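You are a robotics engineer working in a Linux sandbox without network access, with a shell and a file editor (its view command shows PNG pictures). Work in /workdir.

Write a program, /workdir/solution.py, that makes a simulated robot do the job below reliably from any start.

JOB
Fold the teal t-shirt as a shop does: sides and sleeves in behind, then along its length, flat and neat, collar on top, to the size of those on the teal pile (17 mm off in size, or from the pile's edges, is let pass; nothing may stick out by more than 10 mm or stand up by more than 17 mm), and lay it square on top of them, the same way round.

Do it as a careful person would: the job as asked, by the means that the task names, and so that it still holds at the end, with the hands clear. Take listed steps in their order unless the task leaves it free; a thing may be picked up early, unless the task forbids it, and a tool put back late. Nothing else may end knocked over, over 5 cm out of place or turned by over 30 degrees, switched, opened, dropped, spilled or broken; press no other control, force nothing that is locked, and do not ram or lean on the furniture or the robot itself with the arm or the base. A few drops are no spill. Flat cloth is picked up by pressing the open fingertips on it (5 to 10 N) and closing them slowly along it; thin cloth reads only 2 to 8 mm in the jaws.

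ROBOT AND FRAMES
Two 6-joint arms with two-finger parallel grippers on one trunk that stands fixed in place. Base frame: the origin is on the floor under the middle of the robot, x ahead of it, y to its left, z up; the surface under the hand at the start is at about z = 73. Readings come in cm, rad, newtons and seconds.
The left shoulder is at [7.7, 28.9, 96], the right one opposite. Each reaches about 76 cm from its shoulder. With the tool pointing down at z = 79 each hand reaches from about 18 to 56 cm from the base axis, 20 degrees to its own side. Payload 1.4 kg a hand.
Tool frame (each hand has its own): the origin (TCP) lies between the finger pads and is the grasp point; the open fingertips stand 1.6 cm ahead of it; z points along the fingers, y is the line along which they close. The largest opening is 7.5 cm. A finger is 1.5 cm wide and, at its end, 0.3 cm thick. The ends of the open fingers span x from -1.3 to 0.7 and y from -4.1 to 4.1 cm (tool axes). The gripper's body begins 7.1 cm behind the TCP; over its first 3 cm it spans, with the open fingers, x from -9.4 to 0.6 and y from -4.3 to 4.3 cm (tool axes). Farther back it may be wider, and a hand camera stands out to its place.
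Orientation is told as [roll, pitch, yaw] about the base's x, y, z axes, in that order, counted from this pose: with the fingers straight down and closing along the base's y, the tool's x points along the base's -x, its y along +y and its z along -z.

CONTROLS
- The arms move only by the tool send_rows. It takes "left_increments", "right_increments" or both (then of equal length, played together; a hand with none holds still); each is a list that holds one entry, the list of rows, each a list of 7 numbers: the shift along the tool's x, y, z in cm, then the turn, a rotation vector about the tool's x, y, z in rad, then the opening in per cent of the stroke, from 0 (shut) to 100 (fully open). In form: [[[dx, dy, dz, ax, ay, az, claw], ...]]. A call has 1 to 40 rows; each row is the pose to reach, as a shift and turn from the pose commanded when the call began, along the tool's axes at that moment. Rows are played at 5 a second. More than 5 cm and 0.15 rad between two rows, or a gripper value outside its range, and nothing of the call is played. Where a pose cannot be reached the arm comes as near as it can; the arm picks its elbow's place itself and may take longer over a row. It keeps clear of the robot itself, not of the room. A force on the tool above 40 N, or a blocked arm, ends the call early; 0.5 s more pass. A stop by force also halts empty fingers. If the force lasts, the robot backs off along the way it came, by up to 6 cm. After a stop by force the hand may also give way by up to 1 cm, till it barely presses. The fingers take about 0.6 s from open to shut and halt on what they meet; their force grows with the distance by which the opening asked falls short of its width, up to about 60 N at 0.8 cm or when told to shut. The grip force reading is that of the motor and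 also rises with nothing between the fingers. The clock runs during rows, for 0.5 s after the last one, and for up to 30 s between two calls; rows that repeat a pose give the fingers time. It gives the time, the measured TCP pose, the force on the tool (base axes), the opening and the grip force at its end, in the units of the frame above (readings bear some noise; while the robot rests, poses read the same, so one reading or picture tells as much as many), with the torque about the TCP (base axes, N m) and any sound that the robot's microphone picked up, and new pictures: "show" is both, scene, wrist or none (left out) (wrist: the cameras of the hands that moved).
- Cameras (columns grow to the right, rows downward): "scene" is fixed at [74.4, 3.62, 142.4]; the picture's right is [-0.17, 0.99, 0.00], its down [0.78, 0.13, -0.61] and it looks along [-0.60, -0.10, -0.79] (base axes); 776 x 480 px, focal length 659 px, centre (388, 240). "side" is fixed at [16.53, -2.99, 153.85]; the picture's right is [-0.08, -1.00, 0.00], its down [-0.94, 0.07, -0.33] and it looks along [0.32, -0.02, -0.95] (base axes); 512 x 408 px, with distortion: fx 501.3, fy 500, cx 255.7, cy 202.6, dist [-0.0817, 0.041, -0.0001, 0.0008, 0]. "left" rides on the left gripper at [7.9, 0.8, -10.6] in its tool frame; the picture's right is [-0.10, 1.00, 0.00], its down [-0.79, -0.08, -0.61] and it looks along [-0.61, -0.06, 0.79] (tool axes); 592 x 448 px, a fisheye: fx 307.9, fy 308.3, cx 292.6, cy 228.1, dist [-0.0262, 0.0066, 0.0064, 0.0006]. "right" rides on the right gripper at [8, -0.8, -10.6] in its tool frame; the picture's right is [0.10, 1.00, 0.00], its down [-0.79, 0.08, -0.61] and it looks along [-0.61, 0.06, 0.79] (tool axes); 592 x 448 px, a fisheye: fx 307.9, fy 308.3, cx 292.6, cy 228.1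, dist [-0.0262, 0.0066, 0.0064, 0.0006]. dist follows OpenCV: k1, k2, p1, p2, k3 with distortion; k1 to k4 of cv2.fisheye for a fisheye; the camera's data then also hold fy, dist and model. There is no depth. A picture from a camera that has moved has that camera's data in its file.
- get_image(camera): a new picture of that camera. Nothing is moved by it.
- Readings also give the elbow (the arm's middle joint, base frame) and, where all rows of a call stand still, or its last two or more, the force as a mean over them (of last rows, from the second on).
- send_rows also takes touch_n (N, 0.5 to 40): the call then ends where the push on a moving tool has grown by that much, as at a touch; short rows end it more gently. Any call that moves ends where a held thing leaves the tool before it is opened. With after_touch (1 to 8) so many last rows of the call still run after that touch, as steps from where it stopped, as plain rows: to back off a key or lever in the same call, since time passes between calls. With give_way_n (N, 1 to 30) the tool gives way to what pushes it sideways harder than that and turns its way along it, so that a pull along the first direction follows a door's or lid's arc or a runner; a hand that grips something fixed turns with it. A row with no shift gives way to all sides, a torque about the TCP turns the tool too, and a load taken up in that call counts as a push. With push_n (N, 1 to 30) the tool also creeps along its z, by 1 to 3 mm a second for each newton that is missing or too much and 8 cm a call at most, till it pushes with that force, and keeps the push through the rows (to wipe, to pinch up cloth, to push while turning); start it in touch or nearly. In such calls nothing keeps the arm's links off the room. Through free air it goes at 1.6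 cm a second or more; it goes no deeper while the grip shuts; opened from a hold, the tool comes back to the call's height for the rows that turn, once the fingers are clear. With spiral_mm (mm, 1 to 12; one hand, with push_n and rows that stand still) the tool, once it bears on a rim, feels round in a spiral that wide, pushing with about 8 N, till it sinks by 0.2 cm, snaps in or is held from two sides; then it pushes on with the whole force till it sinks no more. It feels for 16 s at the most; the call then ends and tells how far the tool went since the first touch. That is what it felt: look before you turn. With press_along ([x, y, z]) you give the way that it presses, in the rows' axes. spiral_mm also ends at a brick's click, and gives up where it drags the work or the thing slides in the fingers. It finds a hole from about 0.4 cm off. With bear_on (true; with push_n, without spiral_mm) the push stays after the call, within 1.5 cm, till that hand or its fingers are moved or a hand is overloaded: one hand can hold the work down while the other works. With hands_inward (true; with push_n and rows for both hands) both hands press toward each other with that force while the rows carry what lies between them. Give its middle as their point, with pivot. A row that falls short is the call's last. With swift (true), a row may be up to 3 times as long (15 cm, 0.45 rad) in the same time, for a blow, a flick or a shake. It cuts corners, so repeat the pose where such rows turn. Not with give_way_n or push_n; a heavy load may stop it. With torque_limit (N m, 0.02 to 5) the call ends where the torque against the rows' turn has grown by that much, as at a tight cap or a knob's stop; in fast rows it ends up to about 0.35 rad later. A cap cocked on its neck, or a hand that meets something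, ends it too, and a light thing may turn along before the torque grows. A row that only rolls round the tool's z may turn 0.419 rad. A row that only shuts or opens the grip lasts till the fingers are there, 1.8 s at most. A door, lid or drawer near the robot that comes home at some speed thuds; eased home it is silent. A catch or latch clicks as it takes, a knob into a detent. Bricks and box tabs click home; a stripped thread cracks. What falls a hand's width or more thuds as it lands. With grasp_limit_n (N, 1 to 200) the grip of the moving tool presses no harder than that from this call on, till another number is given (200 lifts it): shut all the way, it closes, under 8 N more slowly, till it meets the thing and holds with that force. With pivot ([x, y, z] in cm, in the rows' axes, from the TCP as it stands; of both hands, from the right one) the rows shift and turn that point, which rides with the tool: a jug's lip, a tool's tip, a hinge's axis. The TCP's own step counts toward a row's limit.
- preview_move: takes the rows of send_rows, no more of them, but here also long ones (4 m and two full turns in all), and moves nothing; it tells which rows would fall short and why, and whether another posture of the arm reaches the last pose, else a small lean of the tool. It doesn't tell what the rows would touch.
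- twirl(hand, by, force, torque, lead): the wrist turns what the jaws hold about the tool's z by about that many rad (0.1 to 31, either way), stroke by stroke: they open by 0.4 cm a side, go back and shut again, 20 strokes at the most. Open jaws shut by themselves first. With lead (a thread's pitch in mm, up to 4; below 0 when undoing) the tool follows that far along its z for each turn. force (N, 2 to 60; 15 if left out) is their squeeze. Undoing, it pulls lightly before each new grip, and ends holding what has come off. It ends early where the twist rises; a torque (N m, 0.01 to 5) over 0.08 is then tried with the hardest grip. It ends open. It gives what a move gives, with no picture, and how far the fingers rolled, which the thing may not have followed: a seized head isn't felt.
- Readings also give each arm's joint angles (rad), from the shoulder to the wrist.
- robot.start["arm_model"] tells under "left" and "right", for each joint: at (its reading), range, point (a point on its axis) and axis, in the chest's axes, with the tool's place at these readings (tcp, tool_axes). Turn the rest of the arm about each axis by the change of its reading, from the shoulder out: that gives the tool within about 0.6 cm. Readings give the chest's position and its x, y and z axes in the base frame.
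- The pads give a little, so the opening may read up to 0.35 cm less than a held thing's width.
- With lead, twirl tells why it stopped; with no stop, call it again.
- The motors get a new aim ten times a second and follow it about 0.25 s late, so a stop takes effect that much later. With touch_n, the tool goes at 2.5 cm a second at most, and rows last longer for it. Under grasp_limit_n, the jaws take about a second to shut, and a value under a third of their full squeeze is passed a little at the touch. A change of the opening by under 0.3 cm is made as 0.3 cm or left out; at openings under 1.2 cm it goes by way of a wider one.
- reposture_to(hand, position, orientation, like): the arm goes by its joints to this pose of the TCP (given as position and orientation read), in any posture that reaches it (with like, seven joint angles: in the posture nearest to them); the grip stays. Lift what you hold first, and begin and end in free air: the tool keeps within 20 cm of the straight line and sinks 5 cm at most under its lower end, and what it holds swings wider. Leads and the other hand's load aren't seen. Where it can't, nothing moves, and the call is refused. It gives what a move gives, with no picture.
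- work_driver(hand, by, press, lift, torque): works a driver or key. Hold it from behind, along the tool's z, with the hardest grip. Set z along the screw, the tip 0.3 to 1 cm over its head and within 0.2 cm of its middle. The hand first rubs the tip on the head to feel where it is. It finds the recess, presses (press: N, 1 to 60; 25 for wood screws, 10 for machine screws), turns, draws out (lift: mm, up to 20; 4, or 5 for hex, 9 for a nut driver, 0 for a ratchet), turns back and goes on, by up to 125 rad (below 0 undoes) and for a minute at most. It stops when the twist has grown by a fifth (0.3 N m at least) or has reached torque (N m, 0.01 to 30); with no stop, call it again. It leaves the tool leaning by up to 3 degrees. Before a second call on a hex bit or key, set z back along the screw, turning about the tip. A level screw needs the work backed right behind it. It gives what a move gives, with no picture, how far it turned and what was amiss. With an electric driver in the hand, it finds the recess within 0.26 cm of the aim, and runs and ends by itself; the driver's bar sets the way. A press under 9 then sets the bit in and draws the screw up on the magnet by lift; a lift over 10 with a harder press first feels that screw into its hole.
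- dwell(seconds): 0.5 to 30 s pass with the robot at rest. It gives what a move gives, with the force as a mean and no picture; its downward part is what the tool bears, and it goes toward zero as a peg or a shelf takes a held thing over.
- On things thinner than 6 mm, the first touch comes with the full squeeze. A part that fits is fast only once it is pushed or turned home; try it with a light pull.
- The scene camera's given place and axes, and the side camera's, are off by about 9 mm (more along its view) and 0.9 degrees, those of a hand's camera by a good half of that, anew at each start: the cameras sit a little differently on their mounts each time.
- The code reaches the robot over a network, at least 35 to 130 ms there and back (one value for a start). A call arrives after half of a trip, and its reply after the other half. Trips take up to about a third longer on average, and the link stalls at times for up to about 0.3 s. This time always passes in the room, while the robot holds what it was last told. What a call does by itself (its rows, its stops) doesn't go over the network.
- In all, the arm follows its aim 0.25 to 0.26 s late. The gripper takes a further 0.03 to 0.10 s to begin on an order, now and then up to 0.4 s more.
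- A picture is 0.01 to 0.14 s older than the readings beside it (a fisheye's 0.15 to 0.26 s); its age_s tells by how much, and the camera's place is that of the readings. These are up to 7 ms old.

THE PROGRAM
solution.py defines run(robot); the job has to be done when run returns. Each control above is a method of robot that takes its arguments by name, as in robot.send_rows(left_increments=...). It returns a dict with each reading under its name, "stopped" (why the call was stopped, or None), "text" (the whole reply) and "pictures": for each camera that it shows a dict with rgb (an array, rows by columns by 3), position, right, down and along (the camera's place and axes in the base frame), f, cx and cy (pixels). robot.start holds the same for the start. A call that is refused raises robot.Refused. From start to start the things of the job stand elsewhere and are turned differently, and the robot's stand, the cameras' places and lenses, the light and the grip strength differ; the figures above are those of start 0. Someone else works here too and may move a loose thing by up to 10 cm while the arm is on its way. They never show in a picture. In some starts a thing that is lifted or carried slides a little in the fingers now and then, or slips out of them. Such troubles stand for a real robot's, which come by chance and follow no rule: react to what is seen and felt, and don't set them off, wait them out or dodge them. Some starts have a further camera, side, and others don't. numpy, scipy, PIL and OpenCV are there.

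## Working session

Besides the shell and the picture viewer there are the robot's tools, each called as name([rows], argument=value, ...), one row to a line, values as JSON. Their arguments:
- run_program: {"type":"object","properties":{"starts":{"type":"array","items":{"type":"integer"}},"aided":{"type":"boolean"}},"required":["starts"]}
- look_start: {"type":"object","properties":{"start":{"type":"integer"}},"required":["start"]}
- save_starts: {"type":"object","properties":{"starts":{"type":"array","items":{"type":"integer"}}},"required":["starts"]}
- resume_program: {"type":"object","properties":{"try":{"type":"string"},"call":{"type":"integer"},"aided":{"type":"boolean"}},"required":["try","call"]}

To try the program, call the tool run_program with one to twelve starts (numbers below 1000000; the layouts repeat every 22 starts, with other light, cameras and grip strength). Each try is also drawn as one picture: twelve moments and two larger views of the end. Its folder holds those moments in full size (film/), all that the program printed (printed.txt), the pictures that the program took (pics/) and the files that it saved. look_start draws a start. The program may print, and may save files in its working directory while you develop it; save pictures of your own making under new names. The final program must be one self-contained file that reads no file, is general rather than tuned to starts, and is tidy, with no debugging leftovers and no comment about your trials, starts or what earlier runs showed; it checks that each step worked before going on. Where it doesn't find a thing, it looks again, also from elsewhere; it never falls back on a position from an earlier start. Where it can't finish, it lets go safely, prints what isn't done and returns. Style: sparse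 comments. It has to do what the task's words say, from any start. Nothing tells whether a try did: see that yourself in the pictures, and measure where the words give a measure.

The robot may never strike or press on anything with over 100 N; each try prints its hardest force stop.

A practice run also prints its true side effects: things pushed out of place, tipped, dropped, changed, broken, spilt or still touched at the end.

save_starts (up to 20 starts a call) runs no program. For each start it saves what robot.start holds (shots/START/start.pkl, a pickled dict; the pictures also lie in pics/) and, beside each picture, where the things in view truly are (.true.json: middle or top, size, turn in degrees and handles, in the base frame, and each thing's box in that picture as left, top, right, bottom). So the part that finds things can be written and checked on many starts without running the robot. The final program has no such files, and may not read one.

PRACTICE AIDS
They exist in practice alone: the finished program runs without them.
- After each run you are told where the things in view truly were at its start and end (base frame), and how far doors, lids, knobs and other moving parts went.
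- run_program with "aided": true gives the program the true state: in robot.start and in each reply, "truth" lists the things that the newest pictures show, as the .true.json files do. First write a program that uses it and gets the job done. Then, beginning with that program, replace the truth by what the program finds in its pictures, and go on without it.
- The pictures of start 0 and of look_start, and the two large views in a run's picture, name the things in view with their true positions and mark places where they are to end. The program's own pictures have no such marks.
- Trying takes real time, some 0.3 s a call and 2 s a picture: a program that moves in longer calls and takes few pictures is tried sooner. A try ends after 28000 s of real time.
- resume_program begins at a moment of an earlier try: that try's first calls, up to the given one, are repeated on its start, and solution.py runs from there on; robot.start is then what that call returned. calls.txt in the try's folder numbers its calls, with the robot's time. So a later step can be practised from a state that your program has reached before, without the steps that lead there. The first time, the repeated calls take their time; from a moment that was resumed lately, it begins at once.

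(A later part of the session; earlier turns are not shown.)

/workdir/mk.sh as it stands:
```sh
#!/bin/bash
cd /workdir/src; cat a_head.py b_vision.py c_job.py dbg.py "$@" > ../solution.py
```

```bash
cd /workdir; cat src/c_job.py
```

```text
WORK = Frame((27.4, 0, TABLE), 0.)
NEAREST, SHOULDER_REACH = 28.6, 61.
SLEEVE_WIDTH, HEM_WIDTH = 8.7, 8.55
DETOUR = np.array([(41., -10., TABLE), (50., -3., TABLE)])
LOOKOUTS = ((35, 22, 26), (40, 16, 24), (31, 29, 27))
OVERVIEW = (-6, 0, 20)
GRIP, SLACK, BITE, HEAP = 8, 0.7, 4., 0.68
TOW_LEAD, SKEW = (-0.65, 1.1), 1.2
TOLERANCE = 1.7


def home(hand, lookout=LOOKOUTS[0]):
    return np.multiply(lookout, [1, SIGN[hand], 1]) + TABLE * UP


class Job:
    def __init__(self, robot):
        self.hands = Hands(robot)
        self.pile = self.home_errors = self.overview_errors = self.pile_errors = self.lengths = None
        self.views = []
        self.drags = self.tugs = 0
        self.towed = False

    def go_home(self, lookout=LOOKOUTS[0]):
        ways = {}
        for h in HANDS:
            arm = self.hands[h]
            if self.home_errors:
                arm.errors = self.home_errors[h]
            tip = arm.goal.tip
            ways[h] = [Step(tip + 4 * UP - 3 * arm.outward(tip))] * int(tip[2] < TABLE + 15)
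            ways[h].append(Step(home(h, lookout), tool(0, (-rad(4), 0)), 0.))
        return self.hands.go(ways, 4.5, 0.14, rest=2, look=True, grasp_limit_n=200)

    def find_pile(self):
        arm = self.hands['left']
        for x, y in ((30, 42), (40, 32), (30, 54), (44, 52), (26, 32)):
            tip = np.array([x, y, TABLE + 26])
            R = arm.leaning(tip, lambda t: tool(0, -rad(t) * arm.outward(tip)), 3)
            view, = self.hands.go({'left': [Step(tip, R, 0.)]}, 4.5, rest=2, look=True)
            frame = find_print(view, Frame((45, 45, TABLE + PILE_HEIGHT), 0.), 40, 60)
            if frame:
                Print(frame).fit([view], (8, 4, 2))
                self.pile = frame
                return
        raise Impasse('the teal pile was not found')

    def find_shirt(self, stages=STAGES):
        """The shirt as both hands see it from home; the first fit also finds the errors of their readings."""
        first = self.home_errors is None
        for lookout in LOOKOUTS:
            self.views = self.go_home(lookout)
            shirt = find_shirt(self.views, self.pile, ['flat'] if first else stages)
            if shirt:
                shirt.fit(self.views, (40, 30, 15, 8, 4, 3), (0.4, 3.) if first else (0.2, 0.7))
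                if misfit(shirt, self.views, self.pile) < 40:
                    break
        else:
            raise Setback('it does not lie flat and neat' if shirt else 'it was not found')
        if first:
            for view in self.views:
                view.arm.adopt(view)
                view.moved = np.zeros(6)
            self.home_errors = {h: self.hands[h].errors for h in HANDS}
        return shirt

    def aim(self, shirt, views, reaches, doubt):
        """Refine the outline and the hands' poses by close views."""
        shirt.fit(self.views + views, reaches, doubt)
        if min(view.agreement for view in views) < 0.4:
            raise Setback('it is not where it was seen')
        for view in views:
            view.arm.adopt(view)

    def drag(self, shirt):
        """Pull the flat shirt toward the work place by whichever edge leads."""
        S = shirt.frame
        low = {v: max(5, (28.2 - S(0, v)[0]) / S.u[0]) for v in (-13.5, 13.5)}
        edges = {'collar': (0, (35, 17), (35, -17), (5, 5)), 'hem': (180, (3, 12), (3, -12), (10, 10)),
                 'right': (-90, (low[-13.5], -13.5), (30, -19), (35, 12)),
                 'left': (90, (30, 19), (low[13.5], 13.5), (12, 35))}
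        moves = {name: pulls(np.subtract(spots, (MIDDLE, 0)), (way - 40, way + 40), GYRATION)
                 for name, (way, *spots, _) in edges.items()}
        plans = []
        for names in [(n,) for n in edges] + [(a, b) for a in ('collar', 'hem', 'right') for b in ('right', 'left')
                                              if a != b]:
            A = np.hstack([moves[n] for n in names])
            x, left_over = nnls(np.vstack([A, np.full(A.shape[1], 0.06)]), np.r_[S.twist_to(WORK), 0])
            twist = A[:, :4] @ x[:4]
            if np.linalg.norm(twist) > 0.5:
                plans.append((left_over + 0.7 * len(names), names[0], twist))
        _, name, twist = min(plans, key=lambda plan: plan[0])
        twist = twist + SLACK * unit(twist)
        T, spots, rolls = S.slid(twist), dict(zip(HANDS, edges[name][1:3])), dict(zip(HANDS, edges[name][3]))
        count = int(max(np.linalg.norm(S(*spot) - T(*spot)) for spot in spots.values()) / 1.3) + 2
        above, slide = {}, {}
        for h, spot in spots.items():
            arm = self.hands[h]
            R0, R1 = (arm.leaning(p, lambda t: tool(0, [0, SIGN[h] * rad(rolls[h]), 0] - rad(t) * arm.outward(p)))
                      for p in (S(*spot), T(*spot)))
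            z = clearance(R0, 0.6) + 0.2
            above[h] = [Step(np.array([32, SIGN[h] * 12, TABLE + 12]), R0, 0.6)] * (rolls[h] > 30)
            above[h] += [Step(S(*spot, 7), R0, 0.6), Step(S(*spot, z + 1.8))]
            slide[h] = [Step(S(*spot, z + dz), R0, 0.6) for dz in (1.2, 0.6, 0)]
            taut = 0.3 * unit(T(*spot) - T(*spots[OTHER[h]]))
            for k in np.arange(count + 1) / count:
                R = blend(R0, R1, k)
                slide[h].append(Step(S.slid(k * twist)(*spot, clearance(R, 0.6) + 0.2) + k * taut, R, 0.6, 3))
        self.hands.go(above, 4)
        self.hands.play(slide)

    def pinch(self, spots, gap, push, depth=0., spare=0.):
        """Press the open fingertips on the cloth, close them along it and lift a little.

        spots gives for each hand the middle of the jaws, the direction into the cloth and the hand's posture.
        The outer finger begins farther out by spare. Returns how much higher than expected each hand met the cloth.
        """
        def at(h, opening, inward, z=0.):
            middle, into, R = spots[h]
            return middle + (inward * gap - max(0, opening - gap)) / 2 * into + (clearance(R, opening) + depth + z) * UP

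        wide = gap + spare
        self.hands.go({h: [Step(at(h, wide, 0, 1.2), spots[h][2], wide), Step(at(h, wide, 0)), Step(push=push)]
                       for h in spots}, 0.6, grasp_limit_n=GRIP)
        higher = {h: max(0., self.hands[h].pose()[0][2] - self.hands[h].goal.tip[2]) for h in spots}
        self.hands.play({h: [Step(at(h, opening, 0, higher[h] / 2), spots[h][2], opening, push)
                             for opening in np.linspace(wide, 0, 10)[1:]] for h in spots}, burst=3, grasp_limit_n=GRIP)
        self.hands.go({h: [Step(at(h, 0, 0.6, 0.6 + higher[h])), Step(at(h, 0, 1, 1.2 + higher[h]))]
                       for h in spots}, 1.5, holding=spots)
        return higher

    def fold_side(self, shirt, own):
        """One hand takes the cuff, the other the corner of the hem, and both lay the side over the back."""
        other, g, gap = OTHER[own], SIGN[own], 4.5
        nominal = {own: np.array([32.3, g * 24.7]), other: np.array([3., g * 16.65])}

        def jaws(h):
            return shirt.frame(*nominal[h] + shirt.near(*nominal[h]) + [0, g * (0.7 - gap / 2)])

        S = shirt.frame
        R = {own: self.hands[own].leaning(jaws(own), lambda t: S.tool(-t, g), 18),
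             other: self.hands[other].leaning(jaws(other), lambda t: S.tool(0, g, -8 * g) @ mat([0, -rad(t), 0]),
                                              0, 15, 1)}
        views = self.hands.go({own: [Step(jaws(own) + 6 * UP, R[own], STROKE), Step(jaws(own) + 2.7 * UP)],
                               other: [Step(S(5, -g * 6, 14), S.tool(0, -g * 20), STROKE),
                                       Step(jaws(other) - 3 * g * S.v + 5 * UP, S.tool(0, -g * 15)),
                                       Step(jaws(other) + 2.7 * UP, R[other])]}, 4, rest=2, look=True)
        self.aim(shirt, views, (50, 30, 15, 8, 4, 3), (0.6, 1.5))
        S = shirt.frame
        higher = self.pinch({h: (jaws(h), -g * S.v, R[h]) for h in HANDS}, gap, 7, spare=0.4)
        paths = {}
        for h, (u, v) in nominal.items():
            width = SLEEVE_WIDTH if h == own else HEM_WIDTH
            if shirt.stage == 'half':
                width += np.clip(0.8 * (width - shirt.edge(u + 4, 1)), -0.5, 1. if h == own else 0.3)
            begin = g * S.local(self.hands[h].goal.tip)[1]
            end = 2 * width - (g * v + 0.7 - gap) + (2.1 if h == own else 1.3)
            radius = (begin - end) / 2
            if h == own:
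                R1 = self.hands[h].leaning(S(u, g * end, 2), lambda t: S.tool(
                    -min(t, 36), g * max(0, t - 36) + g * min(t, 36) * 0.3, -g * 12), 0, 66, 2.5)
                height, land, turned = 0.55 * radius, 1.8 if shirt.stage == 'flat' else 2.3, 2.6
            else:
                R1, height, land, turned = S.tool(0, -g * 45), 2.5, 1.8, 1.3
            paths[h] = [Step(S(u, g * (end + radius * (1 + np.cos(a))),
                               higher[h] + 1.3 + (land - 1.3) * a / np.pi + height * np.sin(a)),
                             blend(R[h], R1, a / turned), 0.) for a in np.pi * np.arange(1, 17) / 16]
        try:
            self.hands.play(paths, holding=HANDS)
        except Setback:
            lost = min(range(16), key=lambda i: np.linalg.norm(paths[own][i].tip - self.hands[own].goal.tip))
            self.hands.play({h: path[lost::-1] for h, path in paths.items()})
            raise
        # The opened fingers stroke the pinched edges over, so that they unroll.
        cuff, hem = paths[own][-1].tip - 2.5 * g * S.v, paths[other][-1].tip - 3.8 * g * S.v - higher[other] / 2 * UP
        strokes = {own: (cuff + 0.8 * UP, cuff - 0.5 * g * S.v - 2 * S.u + 3 * UP),
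                   other: (hem - 0.1 * UP, hem - 0.5 * g * S.v + 3 * UP)}
        self.hands.go({h: [Step(gap=1.6), Step(), *map(Step, tips)] for h, tips in strokes.items()}, 1.5)

    def slide(self, A, B, via=(), turn=0., push=5, depth=0.6):
        """The left hand presses its open fingers on the cloth at the frame A and takes it to B.

        Cloth that slides turns without wrinkling, so the turn is spread over the way.
        """
        arm, gap = self.hands['left'], 7.4
        way = [A.o, *via, B.o]
        way[-1] = B.o + SLACK * unit(B.o - way[-2])
        length = np.linalg.norm(np.diff(way, axis=0), axis=1).sum()
        points = [A.o, *curve(way, int(length / 1.3) + 2)]
        frames = [Frame(point, A.yaw + min(1, k) * (B.yaw - A.yaw) + rad(turn))
                  for point, k in zip(points, np.linspace(0, 1.15, len(points)))]

        def posture(F, lean):
            return F.tool(-lean * F.u @ arm.outward(F.o))

        needed = {i: arm.least(frames[i].o, lambda t: posture(frames[i], t), 0, 36, 2)
                  for i in range(len(frames) - 1, -1, -3)}
        postures = [posture(F, max(lean - 1.5 * abs(i - j) for j, lean in needed.items()))
                    for i, F in enumerate(frames)]
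        path = [Step(F(0, 0, depth + clearance(R, gap)), R, gap, push) for F, R in zip(frames, postures)]
        tip, R = path[0][:2]
        self.hands.go({'left': [Step(tip + 10 * UP, R, gap), Step(tip + 4 * UP)],
                       'right': [Step(np.array([30, -36, TABLE + 22]))]}, 4)
        self.hands.play({'left': arm.line([Step(tip), path[0]], 0.8) + path[1:] + path[-1:]})
        self.hands.go({'left': [arm.back(7)]}, 2)

    def draw_near(self, shirt):
        """Pull the strip toward the robot till its shoulders are in easy reach."""
        S = shirt.axis(0, 42)
        way = S(42.5, 0)[0] - SHOULDER_REACH
        A = S.at(NEAREST + way - S.o[0], 0)
        aside = np.clip(S(42.5, 0)[1] - A.o[1], -way / 2, way / 2)
        self.slide(A, Frame(A.o + [-way, aside, 0], A.yaw - aside / 30), push=4, depth=0.3)

    def fold_length(self, shirt):
        """Lift the shoulders, draw the strip away from the robot and lay the collar down beyond the hem."""
        gap, first, last, lean, top = 4.6, 47, 128, 36, 16.5
        S = shirt.axis(0, 42)

        def across(h, turn):
            return np.sin(rad(turn)) * S.u + SIGN[h] * np.cos(rad(turn)) * S.v

        def posture(h, turn, lean, tilt, back=0.):
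            tipped = mat(-rad(back) * S.v) @ mat(rad(tilt) * np.cross(UP, across(h, turn)))
            return tipped @ S.tool(0, 0, -SIGN[h] * turn) @ mat([0, -rad(lean), 0])

        def jaws(h):
            corner = np.array([42.5, SIGN[h] * HALF_WIDTH])
            return shirt.frame(*corner + shirt.near(*corner)) - (gap / 2 - 0.8) * across(h, first)

        R = {h: posture(h, first, lean, 5) for h in HANDS}
        above = {h: jaws(h) - 2 * self.hands[h].outward(jaws(h)) + 6.5 * UP for h in HANDS}
        views = self.hands.go({h: [Step(above[h] - 4 * S.u + 4 * UP, R[h], gap), Step(above[h])] for h in HANDS},
                              4, rest=2, look=True)
        self.aim(shirt, views, (30, 15, 8, 4, 3), (0.3, 1.2))
        self.hands.go({h: [Step(jaws(h) + 3.5 * UP)] for h in HANDS})
        self.pinch({h: (jaws(h), -across(h, first), R[h]) for h in HANDS}, gap, 7, 0.2)

        S = shirt.axis(0, 42)
        grips = {h: S.local(self.hands[h].goal.tip) for h in HANDS}
        begin, uneven = (grips['left'][0] + grips['right'][0]) / 2, (grips['left'][0] - grips['right'][0]) / 2
        hem = 32.5 - S.o[0]
        end, crease, far = hem - 2, hem + 19.5, hem + 35.8

        def path(h, uneven):
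            """The hand that holds more cloth keeps that much ahead along the strip, so that it hangs straight."""
            v, ahead = grips[h][1], SIGN[h] * uneven
            wide = v + 0.6 * SIGN[h]
            keys = [(begin, 1.8, v, 0, first, lean, 5, 0), ((begin + far) / 2, 6, v, 35, first + 15, 32, 0, 24),
                    (far, 11, wide, 55, 80, 35, 0, 44), (far - 2.5, top - 1, wide, 70, 90, 32, 0, 44),
                    (crease, top, wide, 90, 90, 30, 0, 12),
                    ((crease + end) / 2 - 1, 11.7, wide, 130, (90 + last) / 2, 30, 0, 3),
                    (end, 2.4, wide, 180, last, lean, 0, 8)]
            return [Step(S(u + ahead * np.cos(rad(slope)), v, z + ahead * np.sin(rad(slope))), posture(h, *angles), 0.)
                    for u, z, v, slope, *angles in curve(keys, 28)]

        views = self.hands.play({h: path(h, uneven)[:16] + path(h, uneven)[15:16] for h in HANDS},
                                look=True, holding=HANDS)
        shirt.frame = Frame(shirt.frame.o + (hem - shirt.end(S, 0)) * S.u, shirt.frame.yaw)
        shirt.used = (shirt.mix @ shirt.nominal)[:, 0] < 15
        shirt.fit(views, (40, 25, 12, 6, 3), (0.3, 1.2))
        # The tow will draw the upper half aside on the lower one, so it is laid a little to the other side.
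        off = SKEW * S.v
        if min(view.agreement for view in views) > 0.5:
            lower = shirt.axis(0, 15)
            off += np.clip(lower(shirt.end(lower, 0), 0) - S(hem, 0), -3.5, 3.5)
        self.hands.play({h: [step._replace(tip=step.tip + min(1, i / 6) * off)
                             for i, step in enumerate(path(h, uneven - 0.2 * off @ S.v)[16:], 1)] for h in HANDS},
                        holding=HANDS)
        ends = {h: self.hands[h].goal.tip - 4 * across(h, last) for h in HANDS}
        self.hands.go({h: [Step(gap=1.8), Step(), Step(ends[h] + 0.3 * UP),
                           Step(ends[h] + SIGN[h] * S.v + 1.5 * S.u + 4 * UP)] for h in HANDS}, 1.2)

    def hover(self, P, spots):
        """What the left hand sees when it points at spots of a frame, each from its distance."""
        arm, views = self.hands['left'], []
        for u, v, distance in spots:
            for lean in range(-12, 60, 3):
                R = P.tool(-lean)
                tip = P(u, v) - distance * R[:, 2]
                if arm.reaches(tip, R, 1.5):
                    break
            views += self.hands.go({'left': [Step(tip, R, 0.)]}, 4, 0.14, rest=4, look=True, grasp_limit_n=200)
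        return views

    def survey(self):
        """Measure the pile, and the left hand's errors over it."""
        arm = self.hands['left']
        views = self.hover(self.pile, (OVERVIEW, (-5, -8, 13), (-3, 5, 5)))
        frame = find_print(views[0], self.pile, 13, 45)
        dots = frame and Print(frame).fit(views, (12, 8, 4, 2), (0.3, 2.))
        if not dots or min(view.agreement for view in views) < 0.3:
            raise Setback('the pile is not where it was')
        arm.adopt(views[0])
        self.overview_errors = arm.errors
        arm.adopt(views[-1])
        self.pile, self.pile_errors = dots.frame, arm.errors
        self.hands.go({'left': [arm.back(8)]}, 4)

    def beside(self):
        """Where the folded shirt waits for the tow: off the pile's far right corner, within reach."""
        places = [self.pile.at(u, -27.3, -PILE_HEIGHT, rad(-25)) for u in range(10, 2, -1)]
        return next((B for B in places if self.hands['left'].reaches(B.o, B.tool(-30), 2)), places[-1])

    def bring_beside(self, packet):
        """Slide the folded shirt to its place beside the pile; on the way it is turned round."""
        A, B = packet.middle(), self.beside()
        A = Frame(A.o, B.yaw + (A.yaw - B.yaw + 1.5 * np.pi) % (2 * np.pi) - 1.5 * np.pi)
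        via, turn = (DETOUR, 35) if abs(A.yaw - B.yaw) > 1 else ([B(-4, -3)], 0)
        self.slide(A.at(-1.5, 0), B.at(-1.5, 0), via, turn, 4.5)
        self.towed = False
        self.survey()

    def look_beside(self):
        """The folded shirt, if the left hand sees it clearly on the table beside the pile."""
        arm = self.hands['left']
        for _ in range(2):
            arm.errors = self.pile_errors
            views = self.hover(self.beside(), (OVERVIEW, (-7, 6, 8)))
            packet = find_shirt(views, self.pile, ['packet'])
            if packet and packet.fit(views, (30, 15, 8, 4, 3), (0.3, 1.)) and views[0].agreement > 0.5:
                arm.adopt(views[-1])
                return packet

    def scoop(self, pin, side, lean):
        """One finger pins the folded shirt at the frame pin while the other heaps its edge up from one side."""
        def step(opening, z=0.1, push=0.):
            tilt = np.arcsin(0.5 / max(opening, 2.))
            R = pin.rolled(-lean, side * np.degrees(tilt))
            return Step(pin(0, side * opening / 2 * np.cos(tilt), clearance(R, opening) + z), R, opening, push)

        gap = BITE + 1
        self.hands.go({'left': [step(gap, 8), step(gap, 4)]}, 4, 0.14)
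        self.hands.go({'left': [step(gap, 1.2), step(gap), step(gap, push=6)]}, 0.7, grasp_limit_n=GRIP)
        path = [step(opening, push=6) for opening in np.linspace(gap, 1.4, 9)[1:]]
        self.hands.play({'left': path + path[-1:] + [step(1., push=6)._replace(gap=0.)] * 3}, burst=6,
                        grasp_limit_n=GRIP)
        self.hands.go({'left': [step(1., 1.7)._replace(gap=0.)]}, 1., holding=['left'])

    def corner(self, packet, side):
        """Where to pin an end of the crease, at which both halves join, with the jaws along the diagonal."""
        return Frame(packet.frame(*packet.corners[side]), packet.middle().yaw + side * np.pi / 4).at(0, -side * BITE)

    def draw(self, pin, side, keys):
        """Take a corner along keys: u, v and z on the pile, and the hand's turn and roll in degrees."""
        arm, P = self.hands['left'], self.pile

        def step(u, v, z, turn, roll, lean):
            return Step(P(u, v, z), P.at(0, 0, 0, rad(side * 45 + turn)).rolled(-lean, side * roll), 0.)

        # Near the shoulder the wrist leans away from it, to make room for the camera.
        upright = int(min(-6, np.linalg.norm((P(*keys[-1][:2]) - arm.points[0])[:2]) - 30))
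        lean = max(arm.least(P(*key[:3]), lambda t: step(*key, t).R, upright, 36, 3) for key in keys)
        self.scoop(pin, side, lean)
        arm.errors, self.towed = self.pile_errors, True
        # A thin hold lies nearer to the tip of the corner and has to go farther.
        keys = np.array(keys)
        keys[-2:, :2] += np.outer([0.7, 1], [-1, side]) * np.clip(2.2 * (HEAP - arm.gap), -0.4, 0.5)
        count = 4 + int(0.75 * np.linalg.norm(np.diff(keys, axis=0)[:, :2], axis=1).sum())
        self.hands.play({'left': [step(*key, lean) for key in curve(keys, count)]}, holding=['left'])
        # The jaws open away from the inner finger, which then strokes the heaped edge flat.
        tip = arm.goal.tip + 1.5 * unit(side * P.v - P.u)
        self.hands.go({'left': [Step(tip, gap=4.), Step(), Step(tip + 2.5 * side * P.v + 0.7 * UP),
                                Step(tip + 2.5 * side * P.v + 6 * UP)]}, 1.2)

    def tow(self, packet):
        """Draw the folded shirt onto the pile. It trails like a cart, so the way curves till it has swung square."""
        P, S, pin = self.pile, packet.middle(), self.corner(packet, 1)
        u, v = S.local(pin(0, 0.5)) + TOW_LEAD
        self.lengths = packet.lengths()
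        twist = 10 - P.local(S.o)[0]
        self.draw(pin, 1, [(*P.local(pin.o), 2.5 - PILE_HEIGHT, np.degrees(S.yaw - P.yaw), 14),
                           (8.5, -10, 7, -38, 18), (7, v - 6.5, 9.5, twist - 32, 18),
                           (1.5, v - 1.4, 8.3, twist - 16, 18), (u + 3.6, v - 0.3, 4, twist - 4, 6), (u, v, 1.7, 0, 0)])

    def look_on_pile(self):
        """The outline of the shirt on the pile; its print shows that it lies face up and the right way round."""
        arm = self.hands['left']
        for spot in (OVERVIEW, (-4, -4, 22)):
            arm.errors = self.overview_errors
            view, = self.views = self.hover(self.pile, [spot])
            arm.errors = self.pile_errors
            top = find_print(view, self.pile.at(0, 0, PACKET_HEIGHT), 14, 45)
            packet = top and Outline('packet', top.at(-CENTRE, 0, -PACKET_HEIGHT))
            if packet and packet.fit([view], (30, 15, 8, 4, 3), (0.01, 0.03)) and view.agreement > 0.5:
                # Behind a shirt that lies too far ahead, the edge in sight is the pile's; the crease is farther on.
                bare = self.pile.local(packet.frame(*packet.corners[NEAR_END].T))[:, 0] > -HALF_LENGTH - 1
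                packet.offset[NEAR_END, 0] += bare * np.maximum(packet.lengths() - self.lengths - 0.5, 0)
                return packet
        raise Setback('its print and outline are not seen there')

    def overhang(self, points):
        """How far points reach past the pile's edges; the farthest count most."""
        return np.linalg.norm(np.maximum(np.abs(self.pile.local(points)) - [HALF_LENGTH, HALF_WIDTH], 0).ravel(), 6)

    def tug(self, packet):
        """Pull a shirt that reaches past the pile's edges by an end of its crease, if that helps."""
        P, S, plans = self.pile, packet.middle(), []
        outline = S.local(packet.frame(*packet.corners.T)).T
        for side in (1, -1):
            twists = pulls([S.local(self.corner(packet, side).o)], side * np.arange(85, 206, 10), PACKET_GYRATION).T
            plans += [(side, S.at(k * u, k * v, 0, k * turn / PACKET_GYRATION))
                      for u, v, turn in twists for k in np.arange(0.4, 2.3, 0.1)]
        side, T = min(plans, key=lambda plan: self.overhang(plan[1](*outline)))
        if self.overhang(S(*outline)) < max(TOLERANCE, self.overhang(T(*outline)) + 0.25):
            return False
        pin = self.corner(packet, side)
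        start, end = P.local(pin.o), P.local(T(*S.local(pin.o)))
        held, turns = P.local(pin(0, 0.5 * side)), np.degrees([S.yaw - P.yaw, T.yaw - P.yaw])
        move = end - start + SLACK * unit(end - start)
        self.tugs += 1
        self.draw(pin, side, [(*held, 2.5, turns[0], 14), (*held + move / 2, 3, turns.mean(), 7),
                              (*held + move, 1.7, turns[1], 0)])
        return True

    def pat(self):
        """Press the crease and the sides flat."""
        arm, P, gap = self.hands['left'], self.pile, 5.5
        for u, v, turn in ((-9.3, -4.7, 0), (-9.3, 4.7, 0), (-3, 5.5, 45), (-3, -5.5, -45)):
            R = arm.leaning(P(u, v, 8), lambda t: P.tool(-t, 0, turn), -12, 36)
            tip = P(u, v, 1 + clearance(R, gap))
            self.hands.go({'left': [Step(tip + 6 * UP, R, gap)]}, 4, 0.14)
            self.hands.go({'left': [Step(tip), Step(push=2.), Step(push=2.), Step(tip + 6 * UP)]}, 1.2)

    def fold(self):
        """Take the next step of the folding; true once the folded shirt has been sent to the pile."""
        shirt = self.find_shirt()
        if shirt.stage == 'flat':
            off = shirt.frame.o - WORK.o
            if self.drags < 5 and (not -1.1 < off[0] < 2 or abs(off[1]) > 2 or abs(shirt.frame.yaw) > rad(3)):
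                self.drags += 1
                self.drag(shirt)
            else:
                self.fold_side(shirt, 'left')
        elif shirt.stage == 'half':
            self.fold_side(shirt, 'right')
        elif shirt.stage == 'strip' and shirt.frame(42.5, 0)[0] > SHOULDER_REACH + 1.8:
            self.draw_near(shirt)
        elif shirt.stage == 'strip':
            self.fold_length(shirt)
        else:
            self.find_pile()
            self.bring_beside(shirt)
            return True

    def stack(self):
        """Take the next step toward the top of the pile; true once the shirt has left the table."""
        packet = self.look_beside()
        if not packet and self.towed:
            return True
        if packet:
            A, B = packet.middle(), self.beside()
            clear = self.pile.local(packet.frame(*packet.corners.T))[:, 1].max() < -HALF_WIDTH - 2
            if clear and np.linalg.norm(A.o - B.o) < 4 and A.u @ B.u > np.cos(rad(20)):
                self.tow(packet)
                return True
        self.bring_beside(packet or self.find_shirt(['packet']))

    def square(self):
        return self.tugs > 2 or not self.tug(self.look_on_pile())

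    def check(self):
        packet = self.look_on_pile()
        corners = self.pile.local(packet.frame(*packet.corners.T))
        off = np.abs(np.r_[-corners.min(0), corners.max(0)] - [HALF_LENGTH, HALF_WIDTH] * 2).max()
        if off > TOLERANCE + 0.4:
            raise Impasse(f'the shirt lies on the pile, but an edge is {10 * off:.0f} mm off')
        around = ground((-18, 18), (-16, 16), 0., 0.3)[..., :2]
        around = around[(np.abs(around) > np.add([HALF_LENGTH, HALF_WIDTH], TOLERANCE + 0.2)).any(-1)]
        if self.views[0].on(self.views[0].teal, self.pile(*around.T, 1.5)).sum() > 3:
            raise Impasse('the shirt lies on the pile, but a part of it sticks out')
        return True

    def let_go(self):
        """Open the hands and lift them clear, one at a time, so that one that is stuck does not keep the other."""
        for h in HANDS:
            arm = self.hands[h]
            aside = np.clip(home(h) - arm.goal.tip, -2, 2) * [1, 1, 0]
            with suppress(Setback):
                self.hands.go({h: [Step(gap=2.5), Step(), Step(arm.goal.tip + aside + 6 * UP)]}, 1.5, rest=1)
                arm.settle()

    def persist(self, step, tries, task):
        """Repeat a step till it returns true; after a setback the hands let go first."""
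        setbacks = []
        for _ in range(tries):
            try:
                if step():
                    return
            except Setback as setback:
                setbacks.append(setback)
                self.let_go()
                if len(setbacks) > 3:
                    break
        raise Impasse(f'the shirt is not {task}' + (f' ({setbacks[-1]})' if setbacks else ''))

    def do(self):
        self.find_pile()
        self.persist(self.fold, 14, 'folded')
        self.persist(self.stack, 6, 'on the pile')
        self.persist(self.square, 6, 'square on the pile')
        self.pat()
        self.persist(self.check, 2, 'flat on the pile')


def run(robot):
    job = Job(robot)
    try:
        job.do()
        print('The shirt is folded and lies on the pile.')
    except Exception as trouble:
        job.let_go()
        print('Not done:', trouble if isinstance(trouble, Impasse) else f'the job broke off ({trouble})')
    try:
        job.go_home()
    except Setback as trouble:
        print('The hands are not back home:', trouble)
```

```bash
cd /workdir; cat src/b_vision.py; cat src/x14.py; cat src/dbg.py
```

```text
def pixels(picture, points):
    """Where points given in a fisheye camera's own axes lie in its picture."""
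    x, y, z = np.moveaxis(points, -1, 0)
    r = np.hypot(x, y) + 1e-9
    angle = np.minimum(np.arctan2(r, z), 1.5)
    scale = angle * np.polyval(np.r_[picture['dist'][3::-1], 1], angle ** 2) / r
    return np.stack([picture['cx'] + picture['f'] * x * scale, picture['cy'] + picture['fy'] * y * scale], -1)


def peak(score):
    """Column, row and height of the highest inner point of an array, between the cells."""
    row, col = np.add(np.unravel_index(score[1:-1, 1:-1].argmax(), np.subtract(score.shape, 2)), 1)

    def between(a, b, c):
        return np.clip((a - c) / (2 * (a - 2 * b + c) - 1e-9), -1, 1)

    return (col + between(*score[row, col - 1:col + 2]), row + between(*score[row - 1:row + 2, col]),
            score[row, col])


def fingertip(rgb, near, side, reach=26):
    corners = np.array([(-2, 1.5), (0, 0), (2.5, 0.5), (6.5, 16), (8, 50), (-33, 50), (-26, 38)])
    wedge = np.zeros((256, 240), np.uint8)
    cv2.fillPoly(wedge, [((corners * [side, 1] + [30.5, 14.5]) * 4 - 0.5).round().astype(np.int32)], 255)
    wedge = cv2.resize(wedge, (60, 64), interpolation=cv2.INTER_AREA).astype(np.float32)
    wedge = cv2.GaussianBlur(wedge, (0, 0), 0.8)[4:44, 8:52]
    x, y = near.round().astype(int)
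    dark = -np.log(rgb[y - 10 - reach:y + 30 + reach, x - 22 - reach:x + 22 + reach, 1].astype(np.float32) + 8)
    col, row, score = peak(cv2.matchTemplate(dark, wedge, cv2.TM_CCOEFF_NORMED))
    return np.array([x + col - reach, y + row - reach]) if score > 0.7 else None


class View:
    """A hand camera's picture, sorted by colour, with the pose of the hand that took it."""

    def __init__(self, picture, arm):
        self.picture, self.arm, self.q = picture, arm, arm.q.copy()
        self.tip, self.R = arm.pose()
        self.lens, self.moved, self.agreement = arm.lens, np.zeros(6), 0.
        red, green, blue = np.moveaxis(cv2.GaussianBlur(picture['rgb'].astype(np.float32), (0, 0), 0.8) + 3, -1, 0)
        tint, cool = np.log(green / red), np.log(blue / green)
        top = ground((20, 76), (-46, 66), TABLE, 0.7)
        t, c, g = (self.on(image, top) for image in (tint, cool, green))
        top = (t - c > 0.1) & (c < -0.06) & (c > -0.45) & (t > -0.2) & (t < 0.25) & (g > 35)
        t, c, g = (np.median(x[top]) for x in (t, c, g)) if top.any() else (0.05, -0.2, 120)
        self.tint, cool, self.red = tint - t, cool - c, np.log(red)
        self.teal = (self.tint > 0.19) & (cool > 0.03) & (green > 18)
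        self.table = (np.abs(self.tint) < 0.1) & (np.abs(cool) < 0.085) & (green > 22)
        self.lit = self.table & (green > 0.4 * g)
        self.print = (self.tint < 0.19) & (cool > 0.06) & (red > 0.4 * g)

    @property
    def eye(self):
        return self.tip + self.R @ self.lens

    def project(self, points):
        return pixels(self.picture, (points - self.eye) @ self.R @ self.arm.lens_axes)

    def sample(self, image, at, order=1):
        return map_coordinates(image.astype(np.float32), [at[..., 1], at[..., 0]], order=order, cval=0)

    def on(self, image, points):
        return self.sample(image, self.project(points))

    def move(self, step):
        self.tip, self.R, self.moved = self.tip + step[:3], mat(step[3:]) @ self.R, self.moved + step


class Shape:
    """Corners in a frame, each free to give a little, and the points between them that a camera can see."""

    def __init__(self, frame, nominal, give, mix):
        self.frame, self.nominal, self.give, self.mix = frame, nominal, give, mix
        self.offset = np.zeros_like(nominal)

    @property
    def corners(self):
        return self.nominal + self.offset

    def move(self, step):
        self.frame = Frame(self.frame.o + [step[0], step[1], 0], self.frame.yaw + step[2])
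        self.offset = self.offset + step[3:].reshape(2, -1).T

    def fit(self, views, reaches, doubt=(0.4, 1.5)):
        """Adjust the shape and the hands' poses (in doubt by so many cm and degrees) to what the views show."""
        size = 3 + self.offset.size
        spread = np.r_[10., 10., 0.3, self.give.T.ravel(), np.tile(np.repeat([doubt[0], rad(doubt[1])], 3), len(views))]
        for reach in reaches:
            matches = [self.match(view, reach) for view in views]
            for _ in range(3):
                normal = np.diag(spread ** -2.)
                pull = np.concatenate([np.zeros(3), self.offset.T.ravel()] + [v.moved for v in views]) / spread ** 2
                for i, (view, (index, seen, across)) in enumerate(zip(views, matches)):
                    points = self.points(view)[index]
                    miss, *nudged = (((view.project(points + d) - seen) * across).sum(1)
                                     for d in np.vstack([np.zeros(3), 0.01 * np.eye(3)]))
                    slope = (np.stack(nudged, 1) - miss[:, None]) / 0.01
                    J = np.zeros((len(index), len(spread)))
                    J[:, :size] = np.c_[slope[:, :2], np.cross(points - self.frame.o, slope)[:, 2],
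                                        (slope @ self.frame.u)[:, None] * self.mix[index],
                                        (slope @ self.frame.v)[:, None] * self.mix[index]]
                    J[:, size + 6 * i:size + 6 * i + 6] = -np.c_[slope, np.cross(points - view.tip, slope)]
                    weight = 1 / ((reach / 6 + 0.3) ** 2 + 0.06 ** 2 * (slope ** 2).sum(1) + miss ** 2)
                    normal += J.T @ (weight[:, None] * J)
                    pull += J.T @ (weight * miss)
                step = -np.linalg.solve(normal, pull)
                self.move(step[:size])
                for view, part in zip(views, step[size:].reshape(-1, 6)):
                    view.move(part)
        for view in views:
            view.agreement = self.agreement(view)
        return self


class Outline(Shape):
    """The shirt's outline at one of the STAGES."""

    def __init__(self, stage, frame):
        left, right = STAGES[stage]
        table = np.array(left + [(u, -v, *rest) for u, v, *rest in right[-2:0:-1]])
        self.stage, count, mix, self.side = stage, len(table), [], []
        for i in range(count):
            parts = max(1, round(np.linalg.norm(table[(i + 1) % count, :2] - table[i, :2])))
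            for k in (np.arange(parts) + 0.5) / parts:
                mix.append((1 - k) * np.eye(count)[i] + k * np.eye(count)[(i + 1) % count])
                self.side.append(i)
        super().__init__(frame, table[:, :2], table[:, 2:4], np.array(mix))
        self.radius = (self.mix @ table[:, 4])[:, None]
        self.used = np.ones(len(mix), bool)

    def normals(self):
        along = (np.roll(self.corners, -1, 0) - self.corners)[self.side]
        along /= np.linalg.norm(along, axis=1)[:, None]
        return np.outer(along[:, 0], self.frame.v) - np.outer(along[:, 1], self.frame.u)

    def points(self, view):
        """Where the lines of sight graze the rounded edge."""
        out = self.normals()
        core = self.frame(*(self.mix @ self.corners).T) + self.radius * (UP - out)
        across, down = ((core - view.eye) * out).sum(1)[:, None], (core - view.eye)[:, 2:]
        return core + self.radius * (across * UP - down * out) / np.hypot(across, down)

    def across(self, view):
        points, out = self.points(view), self.normals()
        at = view.project(points)
        along = view.project(points + 0.1 * np.cross(out, UP)) - at
        across = np.c_[along[:, 1], -along[:, 0]] / (np.linalg.norm(along, axis=1)[:, None] + 1e-9)
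        return at, across * np.sign(((view.project(points + 0.1 * out) - at) * across).sum(1))[:, None]

    def match(self, view, reach):
        """The nearest steps from teal to table, across the outline."""
        at, across = self.across(view)
        s = np.arange(-reach - 4., reach + 5.)
        line = at[:, None] + s[None, :, None] * across[:, None]
        tint = view.sample(view.tint, line)
        teal, table = (view.sample(mask, line, 0) > 0 for mask in (view.teal, view.table))
        edge = teal[:, 1:-7] & teal[:, 2:-6] & teal[:, 4:-4] & ~teal[:, 5:-3] & table[:, 7:-1] & table[:, 8:]
        index = np.flatnonzero(edge.any(1) & self.used)
        k = np.where(edge[index], np.abs(s[4:-4]), np.inf).argmin(1) + 4
        near = tint[index[:, None], k[:, None] + np.arange(-3, 5)]
        inside, outside = near[:, :2].mean(1)[:, None], near[:, 6:].mean(1)[:, None]
        offset = s[k] - 1.5 + np.clip((near[:, 2:6] - outside) / (inside - outside + 1e-6), 0, 1).sum(1)
        return index, at[index] + offset[:, None] * across[index], across[index]

    def agreement(self, view):
        """The share of the outline in sight that lies on an edge."""
        at, across = self.across(view)
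        clear = self.used.copy()
        for s in (-12, -6, 6, 12):
            clear &= view.sample(view.teal | view.lit, at + s * across, 0) > 0
        return clear[self.match(view, 6)[0]].sum() / (clear.sum() + 3)

    def edge(self, u, sign):
        """How far to one side the outline lies at u, below the sleeves."""
        corners = self.corners[(self.nominal[:, 1] * sign > 9) & (self.nominal[:, 1] * sign < 17)]
        corners = corners[corners[:, 0].argsort()]
        return sign * np.interp(u, *corners.T)

    def axis(self, near, far):
        """The frame midway between the sides, from u = near to far."""
        u = np.linspace(near, far, 7)
        slope, v = np.polyfit(u, (self.edge(u, 1) - self.edge(u, -1)) / 2, 1)
        return Frame(self.frame(0, v), self.frame.yaw + np.arctan(slope))

    def middle(self):
        """The frame at the middle of the folded shirt."""
        axis = self.axis(CREASE, 42)
        return axis.at((self.end(axis, 0) + axis.local(self.neck())[0] + CENTRE + HALF_LENGTH - NECK) / 2, 0)

    def end(self, frame, v):
        """Where the near end lies along a frame, at v."""
        corners = frame.local(self.frame(*self.corners[self.nominal[:, 0] == self.nominal[0, 0]].T))
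        corners = corners[corners[:, 1].argsort()]
        return np.interp(v, corners[:, 1], corners[:, 0])

    def neck(self):
        return self.frame(*self.offset[self.nominal[:, 0] >= NECK].mean(0) + [NECK, 0])

    def lengths(self):
        """How far the corners of the folded shirt's near end lie behind the neck."""
        return (self.neck() - self.frame(*self.corners[NEAR_END].T)) @ self.middle().u

    def near(self, u, v):
        """How far the outline has given next to a point."""
        return (self.mix @ self.offset)[np.linalg.norm(self.mix @ self.nominal - [u, v], axis=1).argmin()]


class Print(Shape):
    """The dots on a folded shirt."""

    def __init__(self, frame):
        super().__init__(frame, DOTS, np.full(DOTS.shape, 0.03), np.eye(len(DOTS)))

    def points(self, view):
        return self.frame(*self.corners.T, -DOT_DEPTHS)

    def match(self, view, reach, cell=0.1):
        half = round(1.25 * DOT_RADIUS / cell)
        r = np.hypot(*np.mgrid[-half:half + 1, -half:half + 1]) * cell
        disc = cv2.GaussianBlur((r < DOT_RADIUS).astype(np.float32), (0, 0), 1.5)
        span = half + round(min(1.6, 0.4 + reach / 10) / cell)
        v, u = np.meshgrid(*[np.arange(-span, span + 1) * cell] * 2)
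        index, seen = [], []
        for i, dot in enumerate(self.points(view)):
            patch = Frame(dot, self.frame.yaw)
            at = view.project(patch(u, v))
            col, row, score = peak(cv2.matchTemplate(view.sample(view.red, at), disc, cv2.TM_CCOEFF_NORMED))
            around = np.s_[round(row):round(row) + 2 * half + 1, round(col):round(col) + 2 * half + 1]
            if score > 0.7 and view.sample(view.teal | view.print, at[around]).mean() > 0.85:
                index += [i, i]
                seen += [view.project(patch((row + half - span) * cell, (col + half - span) * cell))] * 2
        return np.array(index, int), np.reshape(seen, (-1, 2)), np.tile(np.eye(2), (len(index) // 2, 1))

    def agreement(self, view):
        return len(self.match(view, 2)[0]) / DOTS.size


def polygon(corners, yaw, half, cell):
    """A mask with x down and y across whose middle cell is the origin of the corners."""
    mask = np.zeros((2 * half + 1, 2 * half + 1), np.uint8)
    at = Frame(np.zeros(3), yaw)(*np.transpose(corners))[:, 1::-1] / cell + half
    cv2.fillPoly(mask, [(at * 16).round().astype(np.int32)], 255, cv2.LINE_AA, 4)
    return mask.astype(np.float32) / 255


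def ground(xs, ys, z, cell):
    x, y = np.meshgrid(np.arange(*xs, cell), np.arange(*ys, cell), indexing='ij')
    return np.dstack([x, y, np.full(x.shape, z)])


def cloth_map(views, grid, pile):
    """1 where the views show teal and -1 where they show the table, and the print; the pile is left out."""
    teal, table, dots = (sum(v.on(getattr(v, name), grid) for v in views) for name in ('teal', 'lit', 'print'))
    apart = (np.abs(pile.local(grid)) > [HALF_LENGTH + 3, HALF_WIDTH + 3]).any(-1)
    return (teal - table) / np.maximum(teal + table, 1) * apart, dots / len(views) * apart


def box(near, far, half):
    return np.array([(near, half), (far, half), (far, -half), (near, -half)])


def search(grid, yaws, layers):
    """The best score and frame; layers(yaw) gives pairs of a map over the grid and a mask to lay on it."""
    found = []
    for yaw in yaws:
        score = sum(cv2.filter2D(image.astype(np.float32), -1, mask, borderType=cv2.BORDER_CONSTANT)
                    for image, mask in layers(yaw))
        at = np.unravel_index(score.argmax(), score.shape)
        found.append((score[at], Frame(grid[at], yaw)))
    return max(found, key=lambda pair: pair[0])


def find_shirt(views, pile, stages=STAGES):
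    """The stage and place that cover most teal and least table; the print tells a folded shirt's way round."""
    grid = ground((5, 95), (-55, 70), TABLE + 1, 1.)
    cloth, dots = cloth_map(views, grid, pile)
    best, shirt = 200, None
    for stage in stages:
        folded = stage == 'packet'
        middle = CENTRE if folded else MIDDLE
        corners = Outline(stage, None).nominal - [middle, 0]

        def layers(yaw):
            yield cloth, polygon(corners, yaw, 31, 1.)
            if folded:
                yield dots, polygon(box(-10, 1, 7), yaw, 15, 1.) - polygon(box(1, 12, 7), yaw, 15, 1.)

        score, frame = search(grid, rad(np.arange(-180, 180, 4) if folded else np.arange(-48, 49, 3)), layers)
        if score > best:
            best, shirt = score, Outline(stage, frame.at(-middle, 0, -1))
    return shirt


def misfit(shirt, views, pile):
    """The area of cloth outside the outline and of bare table inside it."""
    local = ground((-12, 58), (-35, 35), 0., 0.5)
    cloth, _ = cloth_map(views, shirt.frame(local[..., 0], local[..., 1], 0.5), pile)
    inside = polygon(shirt.corners - [23, 0], 0., 70, 0.5)[:-1, :-1] > 0.5
    outside, inside = (~binary_dilation(m, iterations=4) for m in (inside, ~inside))
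    return 0.25 * ((cloth[outside] > 0.9).sum() + (cloth[inside] < -0.9).sum())


def find_print(view, near, radius, turn):
    """The middle of a folded shirt's top, if its print is seen within radius and turn (degrees) of the frame near."""
    cell, span = 0.5, np.array([-1, 1]) * (radius + 12)
    grid = ground(near.o[0] + span, near.o[1] + span, near.o[2] - DOT_DEPTHS.mean(), cell)
    teal, table, dots = (view.on(m, grid) for m in (view.teal, view.table, view.print))
    ring = DOT_RADIUS * np.array([(np.cos(a), np.sin(a)) for a in np.arange(12) * np.pi / 6])

    def layers(yaw):
        spots = sum(polygon(dot + ring, yaw, 30, cell) for dot in DOTS)
        plain = polygon(box(1 - HALF_LENGTH, HALF_LENGTH - 1, HALF_WIDTH - 1), yaw, 30, cell) - spots
        return (dots - teal, spots / spots.sum()), (teal - table - dots, plain / plain.sum())

    score, frame = search(grid, near.yaw + rad(np.arange(-turn, turn + 1, 3)), layers)
    return frame.at(0, 0, DOT_DEPTHS.mean()) if score > 0.8 else None




def note(J, packet, tag):
    P = J.pile; M = packet.middle(); C = P.local(packet.frame(*packet.corners.T))
    log('PLACED', tag, P.local(M.o), np.degrees(M.yaw - P.yaw).round(1), 'edges', np.r_[-C.min(0), C.max(0)] - [HALF_LENGTH, HALF_WIDTH] * 2); rel()
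_look0 = Job.look_on_pile
def _look(self):
    try: packet = _look0(self)
    except Setback: rel(); raise
    note(self, packet, DBG.get('tag')); return packet
Job.look_on_pile = _look
_draw0 = Job.draw
def _draw(self, pin, side, keys):
    DBG['tag'] = 'tow' if len(keys) > 3 else 'tug'; log('TUG' if len(keys) == 3 else 'WAY', side, np.array(keys)[:, :2].round(1).tolist()); _draw0(self, pin, side, keys)
Job.draw = _draw
_tow0 = Job.tow
def _tow(self, packet):
    P = self.pile; S = packet.middle(); log('GRIP', P.local(S.o), np.degrees(S.yaw - P.yaw).round(1), 'w', [round(float(packet.edge(u, 1) + packet.edge(u, -1)), 1) for u in (23, 32, 42)]); _tow0(self, packet)
Job.tow = _tow
_pat0 = Job.pat
def _pat(self):
    DBG['tag'] = 'pat'; _pat0(self)
Job.pat = _pat
def mock_patch(M):
    global rel
    rel = lambda: None; DBG["mock"] = True


# ---- development hooks ----
import os, sys, time, pickle, traceback, copy
np.set_printoptions(precision=2, suppress=True, linewidth=200)
START = int(os.getcwd().split('start')[-1].split('_')[0]) if 'start' in os.getcwd() else 0
DBG = dict(n=0, t0=time.time(), last=None, job=None, truth={})
def log(*a):
    with open('log.txt', 'a') as f: print(*a, file=f)
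def _truth(name='teal t-shirt'): return DBG['truth'].get(name)
def _caller():
    f = sys._getframe(2)
    while f and f.f_code.co_name in ('send', 'play', 'go', '_send', '_fit', '<dictcomp>', '<listcomp>'): f = f.f_back
    return f.f_code.co_name
def _note(r):
    for t in sorted(r.get('truth') or [], key=lambda t: t['centre'][2]):
        if t['name'] == 'teal t-shirt' or t['centre'][2] > 75.5: DBG['truth'][t['name']] = t
_send0 = Hands.send
def _send(self, paths, options):
    if options.get('show') and DBG.get('both'): options = dict(options, show='both')
    r = _send0(self, paths, options); DBG['n'] += 1; DBG['last'] = r; tag = _caller(); _note(r)
    log(f"#{DBG['n']} {tag} t={r['t']:.1f} real={time.time()-DBG['t0']:.0f} {r['stopped'] or ''}", ' '.join(l[:10] + l[55:] for l in r['text'].split('\n') if 'out of reach' in l))
    for h in paths:
        A = self[h]; p, R = A.pose()
        log('   ', h[0], p, 'err', p - A.goal.tip, np.degrees(vec(R @ A.goal.R.T)).round(1), 'F', r[h + '_contact_force'], 'w', r[h + '_width'], 'g', r[h + '_grip_force'])
    for t in r.get('truth') or []:
        if t['name'] == 'teal t-shirt' and r.get('pictures'): log('    T', t.get('own_corners'), t.get('neck'), 'top', t.get('top_z'))
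    J = DBG['job']
    if r.get('pictures') and J:
        pickle.dump(dict(r=dict(r), arms={h: {**A.__dict__, 'goal': tuple(A.goal)} for h, A in self.arms.items()}, tag=tag, hands=list(paths),
                         home=J.home_errors, pile=J.pile and (J.pile.o, J.pile.yaw), pile_errors=getattr(J, 'pile_errors', None), overview=J.overview_errors, lengths=J.lengths, truth=DBG['truth']), open(f"c{DBG['n']:03d}.pkl", 'wb'))
    return r
Hands.send = _send
_rows0 = Arm.rows
def _rows(self, path):
    aim = self.aim; rows = _rows0(self, path); J = DBG['job']
    if J and not DBG.get('mock'):
        with open('aims.pkl', 'ab') as f: pickle.dump((DBG['n'] + 1, [h for h in HANDS if J.hands[h] is self][0], aim, rows), f)
    return rows
Arm.rows = _rows
_fit0 = Shape.fit
def _fit(self, views, *a):
    t0 = time.process_time(); _fit0(self, views, *a); F = self.frame
    log('  FIT', _caller(), getattr(self, 'stage', 'print'), F.o, np.degrees(F.yaw).round(1), f'cpu {time.process_time()-t0:.2f}')
    for v in views: log('      view', v.moved[:3], np.degrees(v.moved[3:]).round(1), 'agree', round(v.agreement, 2))
    if isinstance(self, Outline):
        log('      du', self.offset[:, 0].round(1)); log('      dv', self.offset[:, 1].round(1)); t = _truth()
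        if t: log('      neck err', (self.neck() - t['neck'])[:2], 'corners', [F.local(np.array(c)).round(1).tolist() for c in t['own_corners']])
    else:
        t = _truth('folded teal t-shirt')
        if t: log('      pile true in fit', F.local(np.array(t['centre'])), round((t['yaw'] + 90 - np.degrees(F.yaw) + 180) % 360 - 180, 1))
    return self
Shape.fit = _fit
_misfit0 = misfit
def misfit(*a):
    m = _misfit0(*a); log('      misfit', m); return m
def rel():
    t, p = _truth(), _truth('folded teal t-shirt')
    if not (t and p): return
    Q = Frame((*p['centre'][:2], 77.2), rad(p['yaw'] + 90)); f = lambda x: ((np.array(x) - Q.o) @ np.c_[Q.u, Q.v, UP]).round(1).tolist()
    log('REL centre', f(t['centre']), 'corners', f(t['corners']), 'neck', f(t['neck']), 'hem', f(t['own_corners'][:2]), 'top', round(t['top_z'] - 77.2, 1))
_rec0 = Job.let_go
def _rec(self):
    if sys.exc_info()[1]: log('SETBACK', repr(sys.exc_info()[1]))
    _rec0(self)
Job.let_go = _rec
_init0 = Job.__init__
def _init(self, robot): _init0(self, robot); DBG['job'] = self; _note(robot.start)
Job.__init__ = _init
def restore(robot, run, n):
    d = pickle.load(open(f'/workdir/runs/{run[:3]}_start{run[4:]}/c{int(n):03d}.pkl', 'rb')); J = Job.__new__(Job); H = J.hands = Hands.__new__(Hands); H.robot = robot; H.arms = {}
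    for h in HANDS:
        A = H.arms[h] = Arm.__new__(Arm); A.__dict__.update(d['arms'][h]); A.goal = Step(*A.goal)
    J.home_errors, J.pile, J.pile_errors = d['home'], d['pile'] and Frame(*d['pile']), d['pile_errors']
    J.overview_errors = d.get('overview'); J.drags = J.tugs = 0; J.towed = False; J.lengths = d.get('lengths')
    J.views = [View(d['r']['pictures'][h], H[h]) for h in d['hands']]; DBG.update(n=int(n), job=J, last=d['r'], truth=d['truth']); return J
_run0 = run
def run(robot):
    try: globals().get('experiment', _run0)(robot)
    except Exception: log(traceback.format_exc()); print('error')
```

```bash
cd /workdir; ./mk.sh x14.py; python3 -c "import ast;ast.parse(open('solution.py').read())"
```

```text
(no output)
```

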